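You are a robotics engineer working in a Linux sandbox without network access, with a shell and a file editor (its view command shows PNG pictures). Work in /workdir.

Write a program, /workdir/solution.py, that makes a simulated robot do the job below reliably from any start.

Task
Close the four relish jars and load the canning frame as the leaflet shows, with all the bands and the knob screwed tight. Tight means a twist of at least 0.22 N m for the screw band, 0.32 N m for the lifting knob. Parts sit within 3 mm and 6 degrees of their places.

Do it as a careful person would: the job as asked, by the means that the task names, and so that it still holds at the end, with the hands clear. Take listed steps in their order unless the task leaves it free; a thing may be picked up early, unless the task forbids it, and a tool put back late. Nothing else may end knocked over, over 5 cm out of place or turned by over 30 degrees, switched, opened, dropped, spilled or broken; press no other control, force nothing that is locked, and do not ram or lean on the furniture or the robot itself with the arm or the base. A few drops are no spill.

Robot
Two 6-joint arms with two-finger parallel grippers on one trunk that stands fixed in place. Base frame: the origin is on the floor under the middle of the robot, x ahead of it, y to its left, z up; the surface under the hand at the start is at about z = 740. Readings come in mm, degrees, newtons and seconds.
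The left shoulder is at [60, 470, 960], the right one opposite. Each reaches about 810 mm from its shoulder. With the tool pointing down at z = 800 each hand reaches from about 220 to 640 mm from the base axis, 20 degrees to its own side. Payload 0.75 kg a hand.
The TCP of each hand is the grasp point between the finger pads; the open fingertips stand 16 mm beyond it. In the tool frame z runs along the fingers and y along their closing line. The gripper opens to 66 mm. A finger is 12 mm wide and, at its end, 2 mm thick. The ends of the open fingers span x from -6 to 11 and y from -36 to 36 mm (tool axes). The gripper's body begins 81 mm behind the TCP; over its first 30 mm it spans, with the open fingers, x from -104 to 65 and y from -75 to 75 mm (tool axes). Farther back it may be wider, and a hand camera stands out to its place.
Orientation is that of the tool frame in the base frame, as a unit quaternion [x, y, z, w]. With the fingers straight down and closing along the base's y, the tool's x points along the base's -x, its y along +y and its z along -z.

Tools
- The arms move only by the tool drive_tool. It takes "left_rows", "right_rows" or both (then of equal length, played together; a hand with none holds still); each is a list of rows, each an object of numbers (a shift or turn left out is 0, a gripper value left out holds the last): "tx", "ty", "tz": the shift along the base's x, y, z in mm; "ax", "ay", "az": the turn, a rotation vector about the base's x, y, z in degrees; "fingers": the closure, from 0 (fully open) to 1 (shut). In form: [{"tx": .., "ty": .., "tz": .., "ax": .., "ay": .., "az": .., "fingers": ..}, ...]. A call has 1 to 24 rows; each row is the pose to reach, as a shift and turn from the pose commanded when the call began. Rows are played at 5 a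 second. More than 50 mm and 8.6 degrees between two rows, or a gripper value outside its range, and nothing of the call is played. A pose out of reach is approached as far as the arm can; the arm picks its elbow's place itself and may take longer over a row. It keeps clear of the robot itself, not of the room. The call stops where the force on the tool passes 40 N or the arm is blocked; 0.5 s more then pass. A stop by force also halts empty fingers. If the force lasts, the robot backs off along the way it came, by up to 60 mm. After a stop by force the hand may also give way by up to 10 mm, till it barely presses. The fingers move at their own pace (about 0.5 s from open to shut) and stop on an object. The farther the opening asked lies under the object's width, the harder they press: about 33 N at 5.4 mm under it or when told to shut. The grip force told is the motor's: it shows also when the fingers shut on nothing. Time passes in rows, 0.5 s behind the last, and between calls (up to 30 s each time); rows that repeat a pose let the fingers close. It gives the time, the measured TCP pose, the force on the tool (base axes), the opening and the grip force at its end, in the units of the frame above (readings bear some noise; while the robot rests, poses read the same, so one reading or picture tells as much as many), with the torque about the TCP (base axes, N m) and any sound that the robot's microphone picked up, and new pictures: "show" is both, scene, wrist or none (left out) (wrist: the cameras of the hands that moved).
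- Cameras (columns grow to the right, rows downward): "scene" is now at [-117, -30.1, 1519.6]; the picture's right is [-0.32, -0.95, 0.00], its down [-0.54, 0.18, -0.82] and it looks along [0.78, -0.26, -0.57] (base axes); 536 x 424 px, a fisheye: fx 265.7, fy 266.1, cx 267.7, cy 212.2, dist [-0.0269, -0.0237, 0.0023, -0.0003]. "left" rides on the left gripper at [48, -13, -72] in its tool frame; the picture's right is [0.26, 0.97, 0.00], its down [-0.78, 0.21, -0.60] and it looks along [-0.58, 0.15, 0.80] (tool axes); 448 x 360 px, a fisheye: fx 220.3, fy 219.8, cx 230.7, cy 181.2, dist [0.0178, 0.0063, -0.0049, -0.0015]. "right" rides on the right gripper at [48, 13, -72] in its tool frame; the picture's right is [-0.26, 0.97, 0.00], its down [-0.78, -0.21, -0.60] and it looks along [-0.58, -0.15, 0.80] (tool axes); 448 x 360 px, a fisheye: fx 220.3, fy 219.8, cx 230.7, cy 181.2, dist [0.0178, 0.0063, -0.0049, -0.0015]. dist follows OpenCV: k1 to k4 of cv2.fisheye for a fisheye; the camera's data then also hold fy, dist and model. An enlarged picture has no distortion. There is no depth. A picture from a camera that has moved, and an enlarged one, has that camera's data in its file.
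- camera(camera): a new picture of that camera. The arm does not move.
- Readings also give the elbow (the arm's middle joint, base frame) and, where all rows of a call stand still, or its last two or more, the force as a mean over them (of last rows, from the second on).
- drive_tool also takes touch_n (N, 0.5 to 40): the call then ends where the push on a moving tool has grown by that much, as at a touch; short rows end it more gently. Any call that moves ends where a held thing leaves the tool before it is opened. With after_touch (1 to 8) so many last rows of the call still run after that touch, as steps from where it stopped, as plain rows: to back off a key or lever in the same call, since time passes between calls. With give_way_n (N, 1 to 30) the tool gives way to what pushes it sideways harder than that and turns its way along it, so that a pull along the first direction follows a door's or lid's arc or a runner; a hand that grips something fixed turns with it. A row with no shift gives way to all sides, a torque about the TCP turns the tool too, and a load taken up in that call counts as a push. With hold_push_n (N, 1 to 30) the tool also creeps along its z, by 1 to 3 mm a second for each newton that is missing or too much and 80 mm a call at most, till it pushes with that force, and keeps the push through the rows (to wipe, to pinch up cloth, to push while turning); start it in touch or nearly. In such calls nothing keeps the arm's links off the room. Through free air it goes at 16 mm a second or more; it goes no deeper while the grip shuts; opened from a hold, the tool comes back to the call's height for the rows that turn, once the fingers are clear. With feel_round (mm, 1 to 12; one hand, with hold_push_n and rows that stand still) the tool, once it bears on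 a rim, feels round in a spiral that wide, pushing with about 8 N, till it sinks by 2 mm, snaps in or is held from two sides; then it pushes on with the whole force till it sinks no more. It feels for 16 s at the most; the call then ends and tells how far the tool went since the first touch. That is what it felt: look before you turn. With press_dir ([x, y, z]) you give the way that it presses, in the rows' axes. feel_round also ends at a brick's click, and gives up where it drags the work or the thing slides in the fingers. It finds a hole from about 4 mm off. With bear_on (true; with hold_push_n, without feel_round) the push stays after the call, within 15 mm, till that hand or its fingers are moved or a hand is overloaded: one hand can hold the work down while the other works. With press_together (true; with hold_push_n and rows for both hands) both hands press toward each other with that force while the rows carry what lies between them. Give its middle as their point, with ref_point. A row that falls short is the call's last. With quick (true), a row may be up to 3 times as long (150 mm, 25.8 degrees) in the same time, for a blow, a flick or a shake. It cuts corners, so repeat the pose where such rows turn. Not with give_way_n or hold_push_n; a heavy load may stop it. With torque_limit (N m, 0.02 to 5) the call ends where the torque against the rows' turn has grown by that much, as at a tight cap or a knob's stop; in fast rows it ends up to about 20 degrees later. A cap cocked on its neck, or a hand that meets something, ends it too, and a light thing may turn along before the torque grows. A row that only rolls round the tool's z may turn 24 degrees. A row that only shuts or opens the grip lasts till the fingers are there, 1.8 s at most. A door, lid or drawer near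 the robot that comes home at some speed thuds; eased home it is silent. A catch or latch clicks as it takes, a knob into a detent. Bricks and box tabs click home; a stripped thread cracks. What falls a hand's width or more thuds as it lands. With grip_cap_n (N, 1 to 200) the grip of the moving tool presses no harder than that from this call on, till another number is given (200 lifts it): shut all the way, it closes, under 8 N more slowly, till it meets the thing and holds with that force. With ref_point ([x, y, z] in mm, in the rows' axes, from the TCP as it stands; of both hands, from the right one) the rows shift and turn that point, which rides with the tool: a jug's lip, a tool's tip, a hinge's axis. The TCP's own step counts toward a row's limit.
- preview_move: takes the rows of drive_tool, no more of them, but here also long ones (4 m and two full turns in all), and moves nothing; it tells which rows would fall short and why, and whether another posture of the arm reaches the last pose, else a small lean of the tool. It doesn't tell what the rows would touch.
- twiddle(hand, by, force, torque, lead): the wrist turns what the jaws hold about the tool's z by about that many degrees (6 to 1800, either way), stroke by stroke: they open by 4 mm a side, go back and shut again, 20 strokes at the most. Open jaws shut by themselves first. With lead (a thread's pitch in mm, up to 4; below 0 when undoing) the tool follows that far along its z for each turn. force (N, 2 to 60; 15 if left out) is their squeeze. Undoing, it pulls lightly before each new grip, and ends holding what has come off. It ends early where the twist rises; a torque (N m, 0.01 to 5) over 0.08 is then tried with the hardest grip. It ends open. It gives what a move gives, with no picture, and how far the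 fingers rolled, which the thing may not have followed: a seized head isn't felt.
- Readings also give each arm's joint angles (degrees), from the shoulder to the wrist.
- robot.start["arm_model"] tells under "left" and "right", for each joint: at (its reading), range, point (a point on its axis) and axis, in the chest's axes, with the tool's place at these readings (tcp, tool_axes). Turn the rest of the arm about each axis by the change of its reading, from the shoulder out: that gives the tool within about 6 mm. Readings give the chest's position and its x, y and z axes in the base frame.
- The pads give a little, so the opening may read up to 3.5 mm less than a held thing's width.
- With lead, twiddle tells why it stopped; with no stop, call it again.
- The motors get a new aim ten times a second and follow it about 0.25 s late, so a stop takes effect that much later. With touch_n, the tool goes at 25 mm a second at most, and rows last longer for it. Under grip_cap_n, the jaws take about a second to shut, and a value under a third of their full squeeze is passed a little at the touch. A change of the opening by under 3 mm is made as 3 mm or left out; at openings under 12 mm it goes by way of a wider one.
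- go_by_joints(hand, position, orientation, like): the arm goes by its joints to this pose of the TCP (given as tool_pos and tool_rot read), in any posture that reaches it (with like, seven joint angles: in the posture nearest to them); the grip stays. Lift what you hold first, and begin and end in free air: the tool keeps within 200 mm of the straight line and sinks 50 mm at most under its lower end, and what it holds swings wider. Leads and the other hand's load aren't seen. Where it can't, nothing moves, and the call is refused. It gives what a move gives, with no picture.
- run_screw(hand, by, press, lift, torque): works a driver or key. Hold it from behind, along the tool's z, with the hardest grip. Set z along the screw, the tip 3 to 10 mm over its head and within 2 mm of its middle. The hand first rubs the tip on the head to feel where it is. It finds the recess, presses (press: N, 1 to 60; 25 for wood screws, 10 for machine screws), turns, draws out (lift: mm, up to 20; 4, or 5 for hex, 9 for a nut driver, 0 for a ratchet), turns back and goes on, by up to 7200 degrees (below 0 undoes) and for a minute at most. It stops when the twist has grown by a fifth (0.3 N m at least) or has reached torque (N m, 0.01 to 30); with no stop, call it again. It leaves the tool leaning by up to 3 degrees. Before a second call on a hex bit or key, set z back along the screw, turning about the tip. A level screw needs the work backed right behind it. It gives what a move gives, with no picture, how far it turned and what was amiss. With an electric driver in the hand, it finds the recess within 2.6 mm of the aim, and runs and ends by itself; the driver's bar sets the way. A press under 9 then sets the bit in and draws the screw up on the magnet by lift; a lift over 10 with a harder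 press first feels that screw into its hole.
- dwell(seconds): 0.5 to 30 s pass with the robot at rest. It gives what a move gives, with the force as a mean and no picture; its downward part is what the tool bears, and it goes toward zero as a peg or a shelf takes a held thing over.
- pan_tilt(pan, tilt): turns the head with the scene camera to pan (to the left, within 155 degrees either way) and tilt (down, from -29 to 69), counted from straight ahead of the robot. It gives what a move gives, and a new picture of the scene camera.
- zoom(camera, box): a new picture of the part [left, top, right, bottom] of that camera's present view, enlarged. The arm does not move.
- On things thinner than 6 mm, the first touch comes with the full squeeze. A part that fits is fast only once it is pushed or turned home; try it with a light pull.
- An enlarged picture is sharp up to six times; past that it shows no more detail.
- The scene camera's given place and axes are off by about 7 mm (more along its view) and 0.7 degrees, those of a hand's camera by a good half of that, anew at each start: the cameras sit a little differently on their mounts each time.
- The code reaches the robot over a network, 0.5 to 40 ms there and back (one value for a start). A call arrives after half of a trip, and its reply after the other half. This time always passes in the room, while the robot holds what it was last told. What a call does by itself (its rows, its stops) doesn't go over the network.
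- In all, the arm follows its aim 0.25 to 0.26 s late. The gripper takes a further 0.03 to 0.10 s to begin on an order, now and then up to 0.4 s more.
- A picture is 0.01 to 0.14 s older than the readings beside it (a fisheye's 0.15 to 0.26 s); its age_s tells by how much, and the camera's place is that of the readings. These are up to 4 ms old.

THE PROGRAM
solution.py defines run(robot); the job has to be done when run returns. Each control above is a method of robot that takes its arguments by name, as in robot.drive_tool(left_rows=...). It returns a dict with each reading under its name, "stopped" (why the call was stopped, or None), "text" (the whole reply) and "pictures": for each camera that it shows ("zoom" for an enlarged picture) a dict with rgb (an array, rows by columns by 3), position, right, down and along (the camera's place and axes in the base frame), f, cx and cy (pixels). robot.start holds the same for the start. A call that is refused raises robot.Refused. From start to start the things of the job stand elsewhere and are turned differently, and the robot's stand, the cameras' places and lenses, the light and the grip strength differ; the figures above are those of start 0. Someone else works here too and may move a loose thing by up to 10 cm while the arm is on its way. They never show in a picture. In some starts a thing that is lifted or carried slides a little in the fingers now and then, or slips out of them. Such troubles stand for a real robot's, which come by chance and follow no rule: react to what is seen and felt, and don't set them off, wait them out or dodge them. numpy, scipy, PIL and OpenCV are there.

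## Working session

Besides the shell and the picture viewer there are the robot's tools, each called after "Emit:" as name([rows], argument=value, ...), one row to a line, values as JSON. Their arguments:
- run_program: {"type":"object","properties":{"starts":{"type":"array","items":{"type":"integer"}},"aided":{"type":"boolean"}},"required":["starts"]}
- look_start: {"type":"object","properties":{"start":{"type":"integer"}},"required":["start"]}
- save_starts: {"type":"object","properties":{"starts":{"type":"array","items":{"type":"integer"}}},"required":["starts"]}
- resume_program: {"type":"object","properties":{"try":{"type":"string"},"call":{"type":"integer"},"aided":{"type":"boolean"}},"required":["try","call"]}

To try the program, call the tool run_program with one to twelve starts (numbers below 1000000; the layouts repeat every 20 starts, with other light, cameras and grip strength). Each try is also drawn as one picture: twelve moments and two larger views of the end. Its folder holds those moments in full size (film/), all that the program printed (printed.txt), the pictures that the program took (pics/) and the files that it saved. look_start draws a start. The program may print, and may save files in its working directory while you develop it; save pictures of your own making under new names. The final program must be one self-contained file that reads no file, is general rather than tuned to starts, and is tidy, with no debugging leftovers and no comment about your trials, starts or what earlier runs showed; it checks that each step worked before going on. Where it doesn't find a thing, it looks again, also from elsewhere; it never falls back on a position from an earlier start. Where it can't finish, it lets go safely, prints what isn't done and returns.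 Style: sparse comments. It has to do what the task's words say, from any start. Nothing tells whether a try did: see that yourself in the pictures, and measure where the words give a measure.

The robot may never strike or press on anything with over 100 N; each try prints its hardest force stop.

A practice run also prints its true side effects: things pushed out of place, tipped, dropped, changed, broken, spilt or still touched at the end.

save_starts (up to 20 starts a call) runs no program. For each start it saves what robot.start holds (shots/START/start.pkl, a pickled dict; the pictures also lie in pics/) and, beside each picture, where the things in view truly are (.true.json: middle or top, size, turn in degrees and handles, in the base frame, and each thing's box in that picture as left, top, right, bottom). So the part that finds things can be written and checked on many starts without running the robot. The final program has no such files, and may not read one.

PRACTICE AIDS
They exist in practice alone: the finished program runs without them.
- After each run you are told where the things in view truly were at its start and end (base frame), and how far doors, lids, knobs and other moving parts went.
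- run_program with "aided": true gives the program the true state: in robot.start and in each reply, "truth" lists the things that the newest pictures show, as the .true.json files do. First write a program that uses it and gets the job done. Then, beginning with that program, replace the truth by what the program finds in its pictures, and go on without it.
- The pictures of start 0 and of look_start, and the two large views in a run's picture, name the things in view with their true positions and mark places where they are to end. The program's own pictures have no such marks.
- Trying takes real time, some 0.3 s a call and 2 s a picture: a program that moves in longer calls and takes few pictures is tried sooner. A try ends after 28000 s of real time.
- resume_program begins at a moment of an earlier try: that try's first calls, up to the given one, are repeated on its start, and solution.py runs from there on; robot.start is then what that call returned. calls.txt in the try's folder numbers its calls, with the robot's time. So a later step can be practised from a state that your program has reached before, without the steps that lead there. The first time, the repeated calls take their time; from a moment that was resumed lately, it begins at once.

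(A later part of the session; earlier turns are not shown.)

```bash
cd /workdir && cat src/e_bench.py
```

```text
# ---------------------------------------------------------------- the cameras' picture of the table

class Head:
    """The scene camera."""

    def __init__(self, robot):
        self.robot, self.grey, self.lens = robot, None, None
        self.errors, self.expected, self.spread = np.zeros(6), np.zeros(6), np.array([7, 7, 7, .7, .7, .7])

    def face_table(self, tilt):
        self.lens = View(self.robot.pan_tilt(pan=0, tilt=tilt)["pictures"]["scene"])
        self.grey = table_grey(self.lens)

    def camera(self, q, mount, errors):
        return nudged(mount, errors)

    def picture(self, point, radius):
        reply = self.robot.zoom(camera="scene", box=self.lens.box(point, radius))
        view = View(reply["pictures"]["zoom"], self.grey)
        view.owner, view.q, view.mount = self, None, view.pose
        view.pose = self.camera(None, view.mount, self.errors)
        return view

    def tiles(self):
        return [self.picture(np.array([520, y, TABLE]), 235) for y in (435, 145, -145, -435)]


def table_grey(view):
    spots = square_grid(400, 10) * (.3, 1, 0) + (540, 0, TABLE)
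    uv = view.pixels(spots)[None]
    colours = view.sample(uv)[0][view.shows(uv)[0]]
    tint = np.ptp(colours, axis=1) / colours.max(1)
    return np.median(colours[tint <= np.median(tint)], 0)


def tune(views, covariance):
    """Sets the errors of the cameras' owners so that they explain where the views were taken from."""
    owners = list({v.owner: None for v in views})
    cuts = np.cumsum([len(o.errors) for o in owners])[:-1]
    wobble = np.concatenate([(.5, .5, .5, .15, .15, .15) if v.q is not None else (.1, .1, .1, .03, .03, .03)
                             for v in views])
    whiten = inv(np.linalg.cholesky(covariance + np.diag(wobble ** 2)))
    expected, spread = (np.concatenate(x) for x in zip(*[(o.expected, o.spread) for o in owners]))

    def misses(x):
        errors = dict(zip(owners, np.split(x, cuts)))
        off = np.concatenate([offset(v.pose, v.owner.camera(v.q, v.mount, errors[v.owner])) for v in views])
        return np.r_[whiten @ off, (x - expected) / spread]

    best = least_squares(misses, np.concatenate([o.errors for o in owners]), loss="soft_l1", f_scale=2,
                         diff_step=None, max_nfev=12)
    for owner, errors in zip(owners, np.split(best.x, cuts)):
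        owner.errors = errors


def align(view, parts, pivot, turns, half):
    """Lays a view whose pose is only roughly known on the parts; gives the share of edges that agree."""
    start = view.pose
    near = [p for p in parts if view.faces(p) and norm(p.at - view.eye) < 430]
    outlines = [o for o in (Outline(view, p, parts) for p in near) if len(o) > 8]
    if len(outlines) < 2:
        return 0.0
    shifts, best = square_grid(half, 2.5), (-1, start)
    for turn in turns:
        view.pose = nudged(frame(pivot), np.array([0, 0, 0, 0, 0, turn])) @ frame(-pivot) @ start
        scores = sum(o.scores(shifts, 2.5) * len(o) ** .5 for o in outlines)
        if scores.max() > best[0]:
            best = scores.max(), frame(-shifts[scores.argmax()]) @ view.pose
    view.pose = best[1]
    copies = [Part(p.kind, p.pose) for p in near]
    loose = {p: (p.pose, (1.2, 1.2, .3 + 1.5 * (p.kind == "ring"), .1, .1, 1)) for p in copies}
    outlines, _ = fit([view], {**loose, view: (start, (12, 12, 8, 5, 5, 5))}, spans=(9, 8, 6, 4, 3, 3, 2, 2))
    return float(np.mean([o.support() for o in outlines])) if outlines else 0.0


class Bench:
    """What stands where, as far as the cameras have shown."""
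    COUNTS = {"base": 1, "jar": 4, "band": 4, "knob": 1, "ring": 4, "plate": 1, "lid": 4, "cross": 1}
    VIEWPOINTS = [(480, 28, 0), (420, 42, -70), (570, 16, -30), (560, 38, 40), (400, 14, 90), (500, 30, 150)]

    def __init__(self, robot):
        self.robot = robot
        self.left, self.right = self.arms = Arm(robot, "left"), Arm(robot, "right")
        self.head, self.parts = Head(robot), []

    def of(self, kind):
        return [p for p in self.parts if p.kind == kind]

    def one(self, kind):
        if not self.of(kind):
            raise Trouble(f"no {kind} is to be seen")
        return self.of(kind)[0]

    def loose(self, kind):
        return [p for p in self.of(kind) if not p.on]

    def stack(self, root):
        return [root] + [q for p in self.parts if p.on is root for q in self.stack(p)]

    def shift(self, root, motion):
        for part in self.stack(root):
            part.pose = motion @ part.pose

    @property
    def top(self):
        return self.one("rails").at[:2] + TOP

    def ready(self, arm):
        return frame((420, 380 * arm.sign, 1020), pointing(-14 * arm.sign))

    def park(self, arm):
        if not arm.parked:
            arm.jump(frame((200, 700 * arm.sign, 1050), pointing(58 * arm.sign)))
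            arm.parked = True

    def use(self, arm):
        self.park(self.right if arm is self.left else self.left)
        if arm.parked:
            arm.jump(self.ready(arm))
            arm.parked = False

    def measure(self, views, root, aside, held=None, freed=None):
        """Fits a part with all that it bears, and tells how well the edges agree.

        freed is one of these parts and the spread of its pose, if that is the one to be judged."""
        stack = self.stack(root)
        before = [p.pose for p in stack]
        loose = {p: (p.pose, (.8, .8, .02, .02, .02, .1) if p.kind == "jar" else (.4, .4, .02, .02, .02, .5))
                 for p in stack}
        loose[root] = resting(root, aside, .1 if views[0].owner is self.head else 1.2)
        if freed:
            loose[freed[0]] = freed[0].pose, freed[1]
        if held:
            loose[held] = held.pose, (1.5, 1.5, 1.5, 1, 1, 1)
        outlines, _ = fit(views, loose, self.parts, spans=(10, 8, 6, 4, 3, 3, 2, 2))
        share = agreement(outlines, self.stack(freed[0]) if freed else stack)
        note("measure", freed[0] if freed else root, loose, outlines, views, share)
        if share <= .4:
            for part, pose in zip(stack, before):
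                part.pose = pose
        elif root.kind != "ring":
            self.shift(root, upright(root.pose, root.level) @ inv(root.pose))
        return share

    def vacant(self, part):
        """Whether a part could stand where it is thought to."""
        points = apply(part.pose, part.bulk.points)
        return all(clearance(points, [p], 0) > (-12 if p.kind == "rails" else -6)
                   and (p.kind == "rails" or norm(p.at - part.at) > 14) for p in self.parts)

    def find(self, views, kind, count, area):
        """Adds those of the likeliest places to the parts that bear a closer look."""
        tried = []
        for pose in likely_places(views, kind, area):
            part = Part(kind, pose)
            if all(norm(part.at - other) > 14 for other in tried) and self.vacant(part):
                tried.append(part.at)
                if self.measure(views, part, 10) > .55 and self.vacant(part):
                    self.parts.append(part)
                    count, tried = count - 1, tried[:-1]
                if count == 0 or len(tried) > 6:
                    return

    def find_frame(self, views):
        base = self.one("base")
        for pose in [base.pose] + list(islice(likely_places(views, "base", self.top), 6)):
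            turn = wrap(yaw_of(pose) - yaw_of(base.pose), 90)
            motion = standing(*pose[:3, 3], yaw_of(base.pose) + turn) @ inv(base.pose)
            self.shift(base, motion)
            if self.measure(views, base, 10) > .5:
                return
            self.shift(base, inv(motion))

    def find_rails(self, views):
        self.find(views, "rails", 1, np.array([(250, -150), (560, 350)]))
        rails = self.one("rails")
        shifts = np.outer(np.arange(-80, 81), rails.pose[:3, 1])
        scores = Outline(self.head.picture(rails.at, 260), rails).scores(shifts, 1.5)
        rails.pose = frame(shifts[scores.argmax()]) @ rails.pose
        self.measure(views, rails, 6)

    def find_leaflet(self, views):
        rails = self.one("rails")
        leaflet = Part("leaflet", rails.pose @ frame((298, -90, 0)))
        leaflet.pose = frame(seek(views, [leaflet], self.parts, 90)) @ leaflet.pose
        if self.measure(views, leaflet, 10) > .5:
            middle = apply(inv(rails.pose), leaflet.at)[1]
            rails.bulk = furniture(middle - 219, middle + 219)

    def take_stock(self, views, kinds=COUNTS):
        """Confirms the parts that are still where they were, and searches for the others."""
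        if not self.of("rails"):
            self.find_rails(views)
        self.find_leaflet(views)
        for part in [p for p in self.parts if p.kind != "rails" and not p.on]:
            if any(v.faces(part) for v in views) and self.measure(views, part, 6) < .5:
                if len(self.stack(part)) > 1:
                    self.find_frame(views)
                else:
                    self.parts.remove(part)
        for kind in kinds:
            if len(self.of(kind)) < self.COUNTS[kind]:
                self.find(views, kind, self.COUNTS[kind] - len(self.of(kind)), self.top)
        note("stock", [len(self.of(kind)) for kind in self.COUNTS])

    def survey(self, kinds=COUNTS):
        for arm in self.arms:
            self.park(arm)
        tiles = self.head.tiles()
        self.take_stock(tiles, kinds)
        return tiles

    def passable(self, arm, path, points, margin=3):
        """Whether the arm can follow a path, and keeps so far from the leaflet and the wall."""
        return arm.passes(path) and all(clearance(apply(T, points), self.of("rails")) > margin for T in path)

    def sweep(self, arm):
        """Leads the open hand over its half of the table, and halts at each viewpoint."""
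        self.use(arm)
        for farthest, turn, roll in self.VIEWPOINTS:
            for reach in range(farthest, 330, -25):
                facing = -turn * arm.sign
                place = arm.shoulder * (1, 1, 0) + reach * heading(facing) + (950 if reach < 540 else 925) * UP
                T = frame(place, pointing(facing, max(0, reach - 540) / 3, roll * arm.sign))
                there, back = arm.path(arm.pose, T, 40), arm.path(T, self.ready(arm), 40)
                if self.passable(arm, there + back, hand_points(66), 35):
                    arm.follow(there, fingers=0)
                    yield arm.picture()
                    break
        arm.move(self.ready(arm), 40)

    def search_by_hand(self, kind):
        for arm in self.arms:
            for view in list(self.sweep(arm)):
                missing = self.COUNTS[kind] - len(self.of(kind))
                if missing:
                    self.find([arm.hide_fingers(view, 66)], kind, missing, self.top)

    def look_round(self, arm):
        pictures, fingers, matched = [], [], []
        for view in self.sweep(arm):
            pictures.append(view)
            if len(pictures) % 2 == 0:
                fingers.append(arm.picture(apply(arm.pose, (3, 0, 12)), 46))
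        arm.find_fingers(fingers)
        for view in pictures:
            view.pose = arm.camera(view.q, view.mount, arm.errors)
            arm.hide_fingers(view, 66)
        arm.grey = np.median([table_grey(view) for view in pictures], 0)
        for view in pictures:
            view.rgb /= np.float32(arm.grey)
            view.pose = arm.camera(view.q, view.mount, arm.errors)
            search = ((-1.5, 0, 1.5), 15) if matched else (np.arange(-8, 9, 2), 40)
            share = align(view, self.parts, arm.true_pose(view.q, arm.errors)[:3, 3], *search)
            note("align", arm.side, round(share, 2), offset(view.pose, arm.camera(view.q, view.mount, arm.errors)))
            if share > .6:
                matched.append(view)
                tune(matched, np.diag(np.tile(np.square((2, 2, 1.5, .5, .5, .5)), len(matched))))
        if len(matched) < 3:
            raise Trouble(f"the {arm.side} hand's camera could not be matched with the table")
        return matched

    def calibrate(self, views):
        """Learns from the parts on the table where the hands and cameras truly are."""
        loose = {v: (v.pose, (40, 40, 40, 10, 10, 10)) for v in views}
        loose.update({p: (p.pose, (30, 30, 3, 8, 8, .1)) if p.kind == "ring"
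                      else (upright(p.pose, TABLE), (30, 30, .05, .05, .05, 20)) for p in self.parts})
        _, covariance = fit(views, loose, spans=(6, 4, 4, 3, 3, 2))
        n = 6 * len(views)
        tune(views, covariance[:n, :n])
        for view in views:
            loose[view] = view.owner.camera(view.q, view.mount, view.owner.errors), (.5, .5, .5, .15, .15, .15)
        fit(views, loose, spans=(3, 2))
        for arm in self.arms:
            arm.pose = arm.true_pose(arm.q, arm.errors)
        note("calibrated", np.max([np.abs(offset(view.pose, loose[view][0])) for view in views], 0))

    def look(self, arm, root, half=0, aside=3.0, point=None, radius=None):
        """Measures a part, and with it the held one, in an enlarged picture of the hand's camera."""
        point = apply(root.pose, (0, 0, .6 * root.shape.height)) if point is None else point
        view = arm.hide_fingers(arm.picture(point, radius or 1.5 * root.shape.radius + 10), arm.gap)
        if arm.held:
            arm.held.pose = arm.pose @ arm.grip
        step = seek([view], self.stack(root), self.parts, half) if half else np.zeros(3)
        self.shift(root, frame(step))
        if self.measure([view], root, aside, arm.held) <= .4:
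            self.shift(root, frame(-step))
            raise Trouble(f"the {root.kind} is not where it was")
        if arm.held:
            arm.grip = inv(arm.pose) @ arm.held.pose
        return view

    def check_grip(self, arm):
        """Measures how the part lies in the fingers; tells how far it has slid toward their tips."""
        part = arm.held
        part.pose = expected = arm.pose @ arm.grip
        middle = apply(part.pose, (0, 0, .6 * part.shape.height))
        view = arm.hide_fingers(arm.picture(middle, 1.5 * part.shape.radius + 14), arm.gap)
        tilt, outline = {"ring": 10, "knob": 1}.get(part.kind, 4), Outline(view, part, self.parts)
        starts = [expected]
        if len(outline) > 8:
            slides = lattice((-14, 0, -4), (14, 0, 22), 1.5) @ arm.pose[:3, :3].T
            starts.append(frame(slides[outline.scores(slides, 3).argmax()]) @ expected)
        best = .4, None
        for start, handicap in zip(starts, (0, .05)):
            part.pose = start
            outlines, _ = fit([view], {part: (start, (2, 2, 2, tilt, tilt, 3))}, self.parts, (16, 12, 8, 6, 4, 3, 2, 2))
            note("grip", part, {part: (expected,)}, outlines, [view], agreement(outlines, [part]))
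            if agreement(outlines, [part]) - handicap > best[0]:
                best = agreement(outlines, [part]), part.pose
        if best[1] is None:
            raise Trouble(f"the {part.kind} does not lie in the fingers as it should")
        part.pose = best[1]
        arm.grip = inv(arm.pose) @ part.pose
        return (part.at - expected[:3, 3]) @ arm.pose[:3, 2]
```

```bash
cd /workdir && cat src/f_handle.py
```

```text
# ---------------------------------------------------------------- taking, carrying and setting down

class Hold(NamedTuple):
    height: float
    depth: float
    opening: float
    gap: float

    def fits(self, gap):
        return abs(gap - self.gap) < min(2.6, .47 * self.gap)


# Where the pads meet a part, how far along the fingers that is, and the opening before and after.
HOLDS = {"base": Hold(102, 10, 34, 7), "plate": Hold(39, 11, 40, 19), "jar": Hold(49, 11, 66, 55),
         "ring": Hold(2, 14.5, 22, 3), "lid": Hold(10, 13, 58, 45.5), "band": Hold(12, 10, 65, 52),
         "cross": Hold(13.5, 10, 42, 23), "knob": Hold(16, 11, 50, 35)}
FACINGS = np.arange(-180, 180, 15)
LEANS = (0, 10, 15, 20, 25, 30, 35, 40, 45, 50)
CRUISE = TABLE + 148
JAWS = lattice((-2.5, -5, 16), (9, 5, 20), 4)


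class Grasp(NamedTuple):
    facing: float
    lean: float = 0.0
    roll: float = 0.0
    side: float = 0.0

    def pose(self, part):
        """Rings are taken by their wall, on this side; parts that get screwed, on the wrist's axis."""
        hold, R = HOLDS[part.kind], pointing(self.facing, self.lean, self.roll)
        point, x = apply(part.pose, (0, 0, hold.height)), 3.0
        if part.kind == "ring":
            point = point + 21.6 * self.side * unit(np.cross(part.pose[:3, 2], R[:, 0] * (1, 1, 0)))
            x -= np.clip(18 * R[2, 0], -5, 5)
        elif part.kind in ("band", "knob") and not self.lean:
            x = 0.0
        return frame(point - R @ (x, 0, hold.depth), R)


def grasps(part, lean):
    """The ways to take a part at a lean, in sets that hold it alike."""
    sets = [[Grasp(facing, lean, roll, side) for facing in FACINGS]
            for roll in ((0, 180) if lean else (0,)) for side in ((1, -1) if part.kind == "ring" else (0,))]
    return [[g] for alike in sets for g in alike] if part.kind in ("plate", "cross") else sets


class Carry(NamedTuple):
    """A part, how it lies in the hand, and the tool's pose from which it is carried."""
    part: Part
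    grip: np.ndarray
    origin: np.ndarray

    @property
    def points(self):
        return np.vstack([hand_points(HOLDS[self.part.kind].opening), apply(self.grip, self.part.bulk.points)])


def placings(grip, point, yaw=None):
    """The tool's poses with the held part standing at a point."""
    return [standing(*point, turn) @ inv(grip) for turn in (FACINGS if yaw is None else yaw + np.arange(0, 360, 90))]


class Handler(Bench):
    def room(self, T, points, enough=10.0, load=None):
        """How clear of everything but the load these points on the tool stay on their way down to a pose."""
        P, others = apply(T, points), [p for p in self.parts if p is not load]
        if P[:, 2].min() < TABLE - 2:
            return min(0.0, P[:, 2].min() - TABLE + 3)
        return min(clearance(P + height * UP, others, enough) for height in (0, 12, 35))

    def aloft(self, arm, T, points):
        """The pose over this one at which the points pass over everything on the table."""
        return arm.drawn_in(up(T, max(0, CRUISE - apply(T, points)[:, 2].min())))

    def route(self, arm, origin, T, points, load=None):
        """A way across the table from over one pose to over another; a jar stays level on it."""
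        start, end = self.aloft(arm, origin, points), self.aloft(arm, T, points)
        middle = (start[:3, 3] + end[:3, 3]) / 2
        routes = [[], [up(start, 70), up(end, 70)]]
        routes += [[frame(middle + (-back, 0, rise), X[:3, :3])] for back in (0, 70) for rise in (0, 70)
                   for X in (start, end)]
        for stops in routes + [[self.ready(arm)]] * (load is None or load.kind != "jar"):
            stops = [start, *stops, end]
            way = [X for a, b in zip(stops, stops[1:]) for X in arm.path(a, b, 25 if load else 40)]
            if self.passable(arm, way, points):
                return way
        return None

    def best(self, arm, poses, points, extra=0.0, slack=0.0, carry=None):
        """The cost and the index of the pose that is easiest to reach and has room."""
        costs = np.array([arm.strain(T, slack) for T in poses]) + extra
        if carry:
            costs += [norm(offset(T, carry.origin)[3:]) / 500 for T in poses]
        best = np.inf, None
        for k in np.argsort(costs):
            T = poses[k]
            if costs[k] >= best[0]:
                break
            if self.passable(arm, [arm.drawn_in(up(T, 60)), self.aloft(arm, T, points)], points, 8):
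                room = self.room(T, points, load=carry.part if carry else arm.held)
                if room > 1.5 and costs[k] + 10 / room - 1 < best[0] and (
                        not carry or self.route(arm, carry.origin, T, carry.points, carry.part)):
                    best = costs[k] + 10 / room - 1, k
        return best

    def free_spots(self, part, steepest=0, farthest=np.inf):
        """Places for a part, each with what it costs the left hand to get on from there, the cheapest first."""
        low, high = self.top
        spots = lattice((*low + 60, TABLE), (*high - 60, TABLE), 18)
        reach = np.linalg.norm((spots - self.left.shoulder)[:, :2], axis=1)
        lean = np.maximum(reach - 558, 0) / 4
        costs = np.linalg.norm(spots - part.at, axis=1) / 150 + (lean / 15) ** 2 + 4 * (lean > steepest)
        costs[(reach < 330) | (reach > farthest)] = np.inf
        disc = np.vstack([circle(r, z, n=r)[0] for r in (8, 20, 32, 44) for z in (5, 20)])
        others, found = [p for p in self.parts if p is not part], []
        for k in np.argsort(costs)[:np.isfinite(costs).sum()]:
            if all(norm(spots[k] - other) > 24 for _, other in found) and clearance(disc + spots[k], others, 3) > 2:
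                found.append((costs[k], spots[k]))
        return found

    def staging(self, arm, carry, spots, slack=0.0):
        """The cost and the tool's pose for setting a part down on one of the spots."""
        part, grip, _ = carry
        low, high = self.top
        on_top = lambda P: np.all((P[:, :2] > low + 10) & (P[:, :2] < high - 10))
        best, tips_below = (np.inf, None), max(0, -apply(inv(grip), carry.points)[:, 2].min())
        for price, spot in spots:
            if price < best[0] and norm((spot - arm.shoulder)[:2]) < 590 + 200 * norm(grip[2, :2]):
                poses = [T for T in placings(grip, spot + tips_below * UP) if on_top(apply(T @ grip, part.bulk.points))]
                cost, k = self.best(arm, poses, carry.points, slack=slack, carry=carry)
                if cost + price < best[0]:
                    best = cost + price, poses[k]
        return best

    def plan(self, part, arms, steepest, then):
        """The cheapest arm and grasp, where then(arm, carry) prices what is to follow."""
        points, best = hand_points(HOLDS[part.kind].opening), (np.inf, None, None)
        for lean in (lean for lean in LEANS if lean <= steepest):
            price = (lean / 15) ** 2
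            for arm in arms:
                for alike in grasps(part, lean) if price < best[0] else ():
                    poses = [g.pose(part) for g in alike]
                    on_rail = [part.kind == "ring" and clearance(apply(T, JAWS), self.of("rails"), 1) < .5 for T in poses]
                    cost, k = self.best(arm, poses, points, 3 * np.array(on_rail))
                    if cost + price < best[0]:
                        T = poses[k]
                        cost += price + then(arm, Carry(part, inv(T) @ upright(part.pose, part.at[2]), T))
                        if cost < best[0]:
                            best = cost, arm, alike[k]
        return best[1:]

    def skim(self, arm, way, points):
        """Brings a way down as far as the things under it allow, so that a load that slips does not fall far."""
        others, lowest = [p for p in self.parts if p is not arm.held], []
        for T in way[:-1]:
            while (apply(T, points)[:, 2].min() > TABLE + 50 and arm.passes([up(T, -10)])
                   and clearance(apply(up(T, -10), points), others, 29) > 28):
                T = up(T, -10)
            lowest.append(T)
        spots = np.array([T[:3, 3] for T in (arm.pose, *lowest, way[-1])])
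        low = [arm.pose]
        for T in way[:-1]:
            height = np.max(spots[:, 2] - np.linalg.norm((spots - T[:3, 3])[:, :2], axis=1))
            T = up(T, min(0, height - T[2, 3]))
            if norm(offset(T, low[-1])) > 3:
                low.append(T)
        return low[1:] + way[-1:]

    def travel(self, arm, T, opening=None):
        """Goes up, across and down to a pose."""
        self.use(arm)
        points = arm.points(max(arm.gap, opening or 0))
        way = self.route(arm, arm.pose, T, points, arm.held)
        if not way:
            raise Trouble(f"the {arm.side} arm has no way there")
        way += arm.path(way[-1], T, 22)
        rise = self.aloft(arm, arm.pose, points)[2, 3] - arm.pose[2, 3]
        if rise > 2:
            way = arm.path(arm.pose, up(arm.pose, rise), 18) + way
        if arm.held:
            way = self.skim(arm, way, points)
        arm.follow(way, fingers=None if opening is None else 1 - opening / 66)

    def retire(self, arm):
        if not arm.parked:
            self.travel(arm, self.ready(arm))

    def park(self, arm):
        if self.parts and not arm.parked and norm(arm.pose[:3, 3] - self.ready(arm)[:3, 3]) > 30:
            self.retire(arm)
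        super().park(arm)

    def feel_table(self, arm):
        """Touches the table on a free spot, to learn how far the fingertips reach beyond the camera."""
        low, high = self.top
        spots = lattice((*low + 30, TABLE), (*high - 30, TABLE), 15)
        spots = spots[np.argsort(np.abs(np.linalg.norm((spots - arm.shoulder)[:, :2], axis=1) - 460))]
        for spot in spots[:400]:
            T = frame(spot + 16 * UP, pointing(bearing(spot - arm.shoulder)))
            if self.room(up(T, 2), hand_points(20), 25) > 18 and self.best(arm, [up(T, 2)], hand_points(20))[1] == 0:
                self.travel(arm, up(T, 18), 20)
                if not arm.lower(spot - 7 * UP, 2, 2.2) and arm.at[2] < TABLE + 6:
                    note("table", arm.side, arm.at - spot, arm.force)
                    arm.errors[[8, 11]] -= arm.at[2] - TABLE
                    arm.pose = arm.true_pose(arm.q, arm.errors)
                return

    def close_on(self, arm, part, grasp, sight):
        """Brings the fingers round a part, guided by two looks, and shuts them."""
        hold = HOLDS[part.kind]
        self.travel(arm, up(grasp.pose(part), 62), hold.opening)
        sight(16)
        arm.move(up(grasp.pose(part), 22), 12)
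        sight(0)
        if self.room(grasp.pose(part), hand_points(hold.opening)) < -1.5:
            raise Trouble(f"there is no room for the fingers at the {part.kind}")
        point = apply(grasp.pose(part), arm.tip)
        arm.settle(point + 22 * UP, 1.0, 6)
        arm.lower(point, 3, 3)
        note("at grasp", part.kind, grasp, arm.at - point, arm.force)
        if arm.at[2] > point[2] + 3:
            raise Trouble(f"the fingers met something above the {part.kind}")
        grip = inv(arm.pose) @ part.pose
        arm.set_fingers(0, 4)
        if not hold.fits(arm.gap):
            arm.set_fingers(hold.opening)
            raise Trouble(f"the fingers missed the {part.kind}")
        grip[1, 3] -= apply(grip, (0, 0, hold.height))[1] - 21.6 * np.sign(grip[1, 3]) * (part.kind == "ring")
        return grip

    def take(self, arm, part, grasp):
        """Lifts a part; tells whether it lies well in the fingers."""
        grip = self.close_on(arm, part, grasp, lambda half: self.look(arm, part, half, 3 + half / 4))
        arm.move(up(arm.pose, 28), 8)
        arm.held, arm.grip, part.on, part.level = part, grip, None, TABLE
        return self.check_grip(arm) < 4.5 and tilt_of(part.pose) < 5

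    def release(self, arm, opening=None):
        part = arm.held
        part.pose = arm.pose @ arm.grip
        arm.set_fingers(opening or HOLDS[part.kind].opening)
        arm.held = None

    def set_down(self, arm, spots=()):
        """Stands the held part on one of these spots, or on any that is free."""
        part, grip = arm.held, arm.grip
        part.pose = arm.pose @ grip
        if part.kind == "ring":
            grip = inv(arm.pose) @ upright(part.pose, apply(part.pose, BULKS["ring"].points)[:, 2].min())
        _, T = self.staging(arm, Carry(part, grip, arm.pose), [*spots, *self.free_spots(part)], .5)
        if T is None:
            raise Trouble(f"there is no free spot for the {part.kind}")
        self.travel(arm, up(T, 30))
        point = apply(T, arm.tip)
        arm.lower(point - 7 * UP, 3, 2.5)
        note("set down", part.kind, arm.at - point, arm.force)
        arm.bear(1)
        self.release(arm)
        part.pose = upright(part.pose, TABLE)
        arm.move(up(arm.pose, 30), 10)

    def fetch(self, parts, seat, yaw=None, steepest=0, entry=0):
        """Gets one of the parts into the left hand so that it can be placed; if need be by way of free spots."""

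        def placing(arm, carry):
            poses = placings(carry.grip, seat, yaw)
            too_high = [np.inf if arm.strain(up(T, entry), .2) == np.inf else 0 for T in poses]
            return self.best(arm, poses, hand_points(HOLDS[carry.part.kind].opening), too_high, carry=carry)[0]

        for _ in range(6):
            for part in parts:
                arm, grasp = self.plan(part, [self.left], steepest, placing)
                direct, spots = arm is not None, []
                if not direct:
                    nearer = np.clip(norm((part.at - self.left.shoulder)[:2]) - 30, 558, 700)
                    spots = self.free_spots(part, steepest, nearer)
                    arm, grasp = self.plan(part, self.arms, 50, lambda arm, carry: self.staging(arm, carry, spots)[0])
                if arm:
                    break
            else:
                raise Trouble(f"the {part.kind} is out of reach")
            note("fetch", part.kind, part.at, arm.side, direct, grasp)
            if self.take(arm, part, grasp) and direct:
                return part
            self.set_down(arm, spots)
            parts = [part]
        raise Trouble(f"the {part.kind} could not be taken level")

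    def drag_plan(self, gain):
        """Arm, grasp and the shifts by which the frame gets nearer to where the left hand works best."""
        base = self.one("base")
        others = [p for p in self.parts if p not in self.stack(base)]
        outline = apply(base.pose, np.vstack([P for z in (4, 12) for P, _ in square(86, z)]))
        sweep = circle(192, TABLE + 175)[0]
        low, high = self.top
        rings = [] if self.loose("jar") else self.loose("ring")

        def cost(spot):
            reach = norm((spot - self.left.shoulder)[:2])
            cramped = max(0, -clearance(sweep + spot * (1, 1, 0), self.of("rails"), 1))
            crowded = sum(max(0, 150 - np.abs((p.at - spot) @ base.pose[:3, :2]).max()) for p in rings)
            return max(0, reach - 475) + 3 * max(0, 430 - reach) + cramped + crowded + .15 * max(0, 330 - spot[1])

        def leg(a, b):
            return [a + (b - a) * t for t in np.linspace(1, 0, int(norm(b - a) / 12) + 2)]

        shifts = square_grid(270, 10)
        corners = outline[:, :2].min(0), outline[:, :2].max(0)
        shifts = shifts[np.all((corners[0] + shifts[:, :2] > low + 15) & (corners[1] + shifts[:, :2] < high - 15), 1)]
        costs = np.array([cost(base.at + s) + .05 * norm(s) for s in shifts])
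        margin = min(9, clearance(outline, others, 10) - 1)
        points = hand_points(HOLDS["base"].opening)
        for k in np.argsort(costs):
            if costs[k] > cost(base.at) - gain:
                break
            if clearance(outline + shifts[k], others, 13) < 12:
                continue
            for via in np.array([(0, 0, 0), (30, 0, 0), (60, 0, 0), (60, 60, 0)]):
                way = leg(via, shifts[k]) + leg(0 * via, via)
                if all(clearance(outline + s, others, 13) > margin for s in way):
                    break
            else:
                continue
            for lean in LEANS + (55,):
                for arm in self.arms:
                    alike = [g for each in grasps(base, lean) for g in each]
                    poses = [g.pose(base) for g in alike]
                    extra = [max(arm.strain(frame(s) @ T) for s in (shifts[k], (via + shifts[k]) / 2, via)) for T in poses]
                    _, n = self.best(arm, poses, points, extra)
                    if n is not None and all(clearance(apply(frame(s) @ poses[n], points), others, 6) > 5 for s in way):
                        return arm, alike[n], [via, shifts[k]][not via.any():]
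        return None

    def look_at_frame(self, arm, half, aside=None):
        base = self.one("base")
        self.look(arm, base, half, aside or 3 + half / 4, base.at + 60 * UP, 130)

    def drag(self, gain=35):
        """Slides the frame by its post."""
        plan, base = self.drag_plan(gain), self.one("base")
        if plan is None:
            return False
        arm, grasp, shifts = plan
        note("drag", base.at, shifts[-1], arm.side, grasp, shifts)
        origin = base.at
        self.close_on(arm, base, grasp, lambda half: self.look_at_frame(arm, half))
        start, held = arm.at, frame((origin - base.at) * (1, 1, 0)) @ arm.pose
        try:
            for shift in shifts:
                arm.move(frame(shift) @ held, 5)
                note("dragged", arm.at - apply(frame(shift) @ held, arm.tip), arm.force)
                arm.settle(apply(frame(shift) @ held, arm.tip), 4, 6, 4)
                note("dragged", arm.at - apply(frame(shift) @ held, arm.tip), arm.force)
        finally:
            self.shift(base, frame((arm.at - start) * (1, 1, 0)))
        arm.relax()
        arm.set_fingers(HOLDS["base"].opening)
        arm.move(up(arm.pose, 50), 15)
        self.look_at_frame(arm, 16)
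        return True
```

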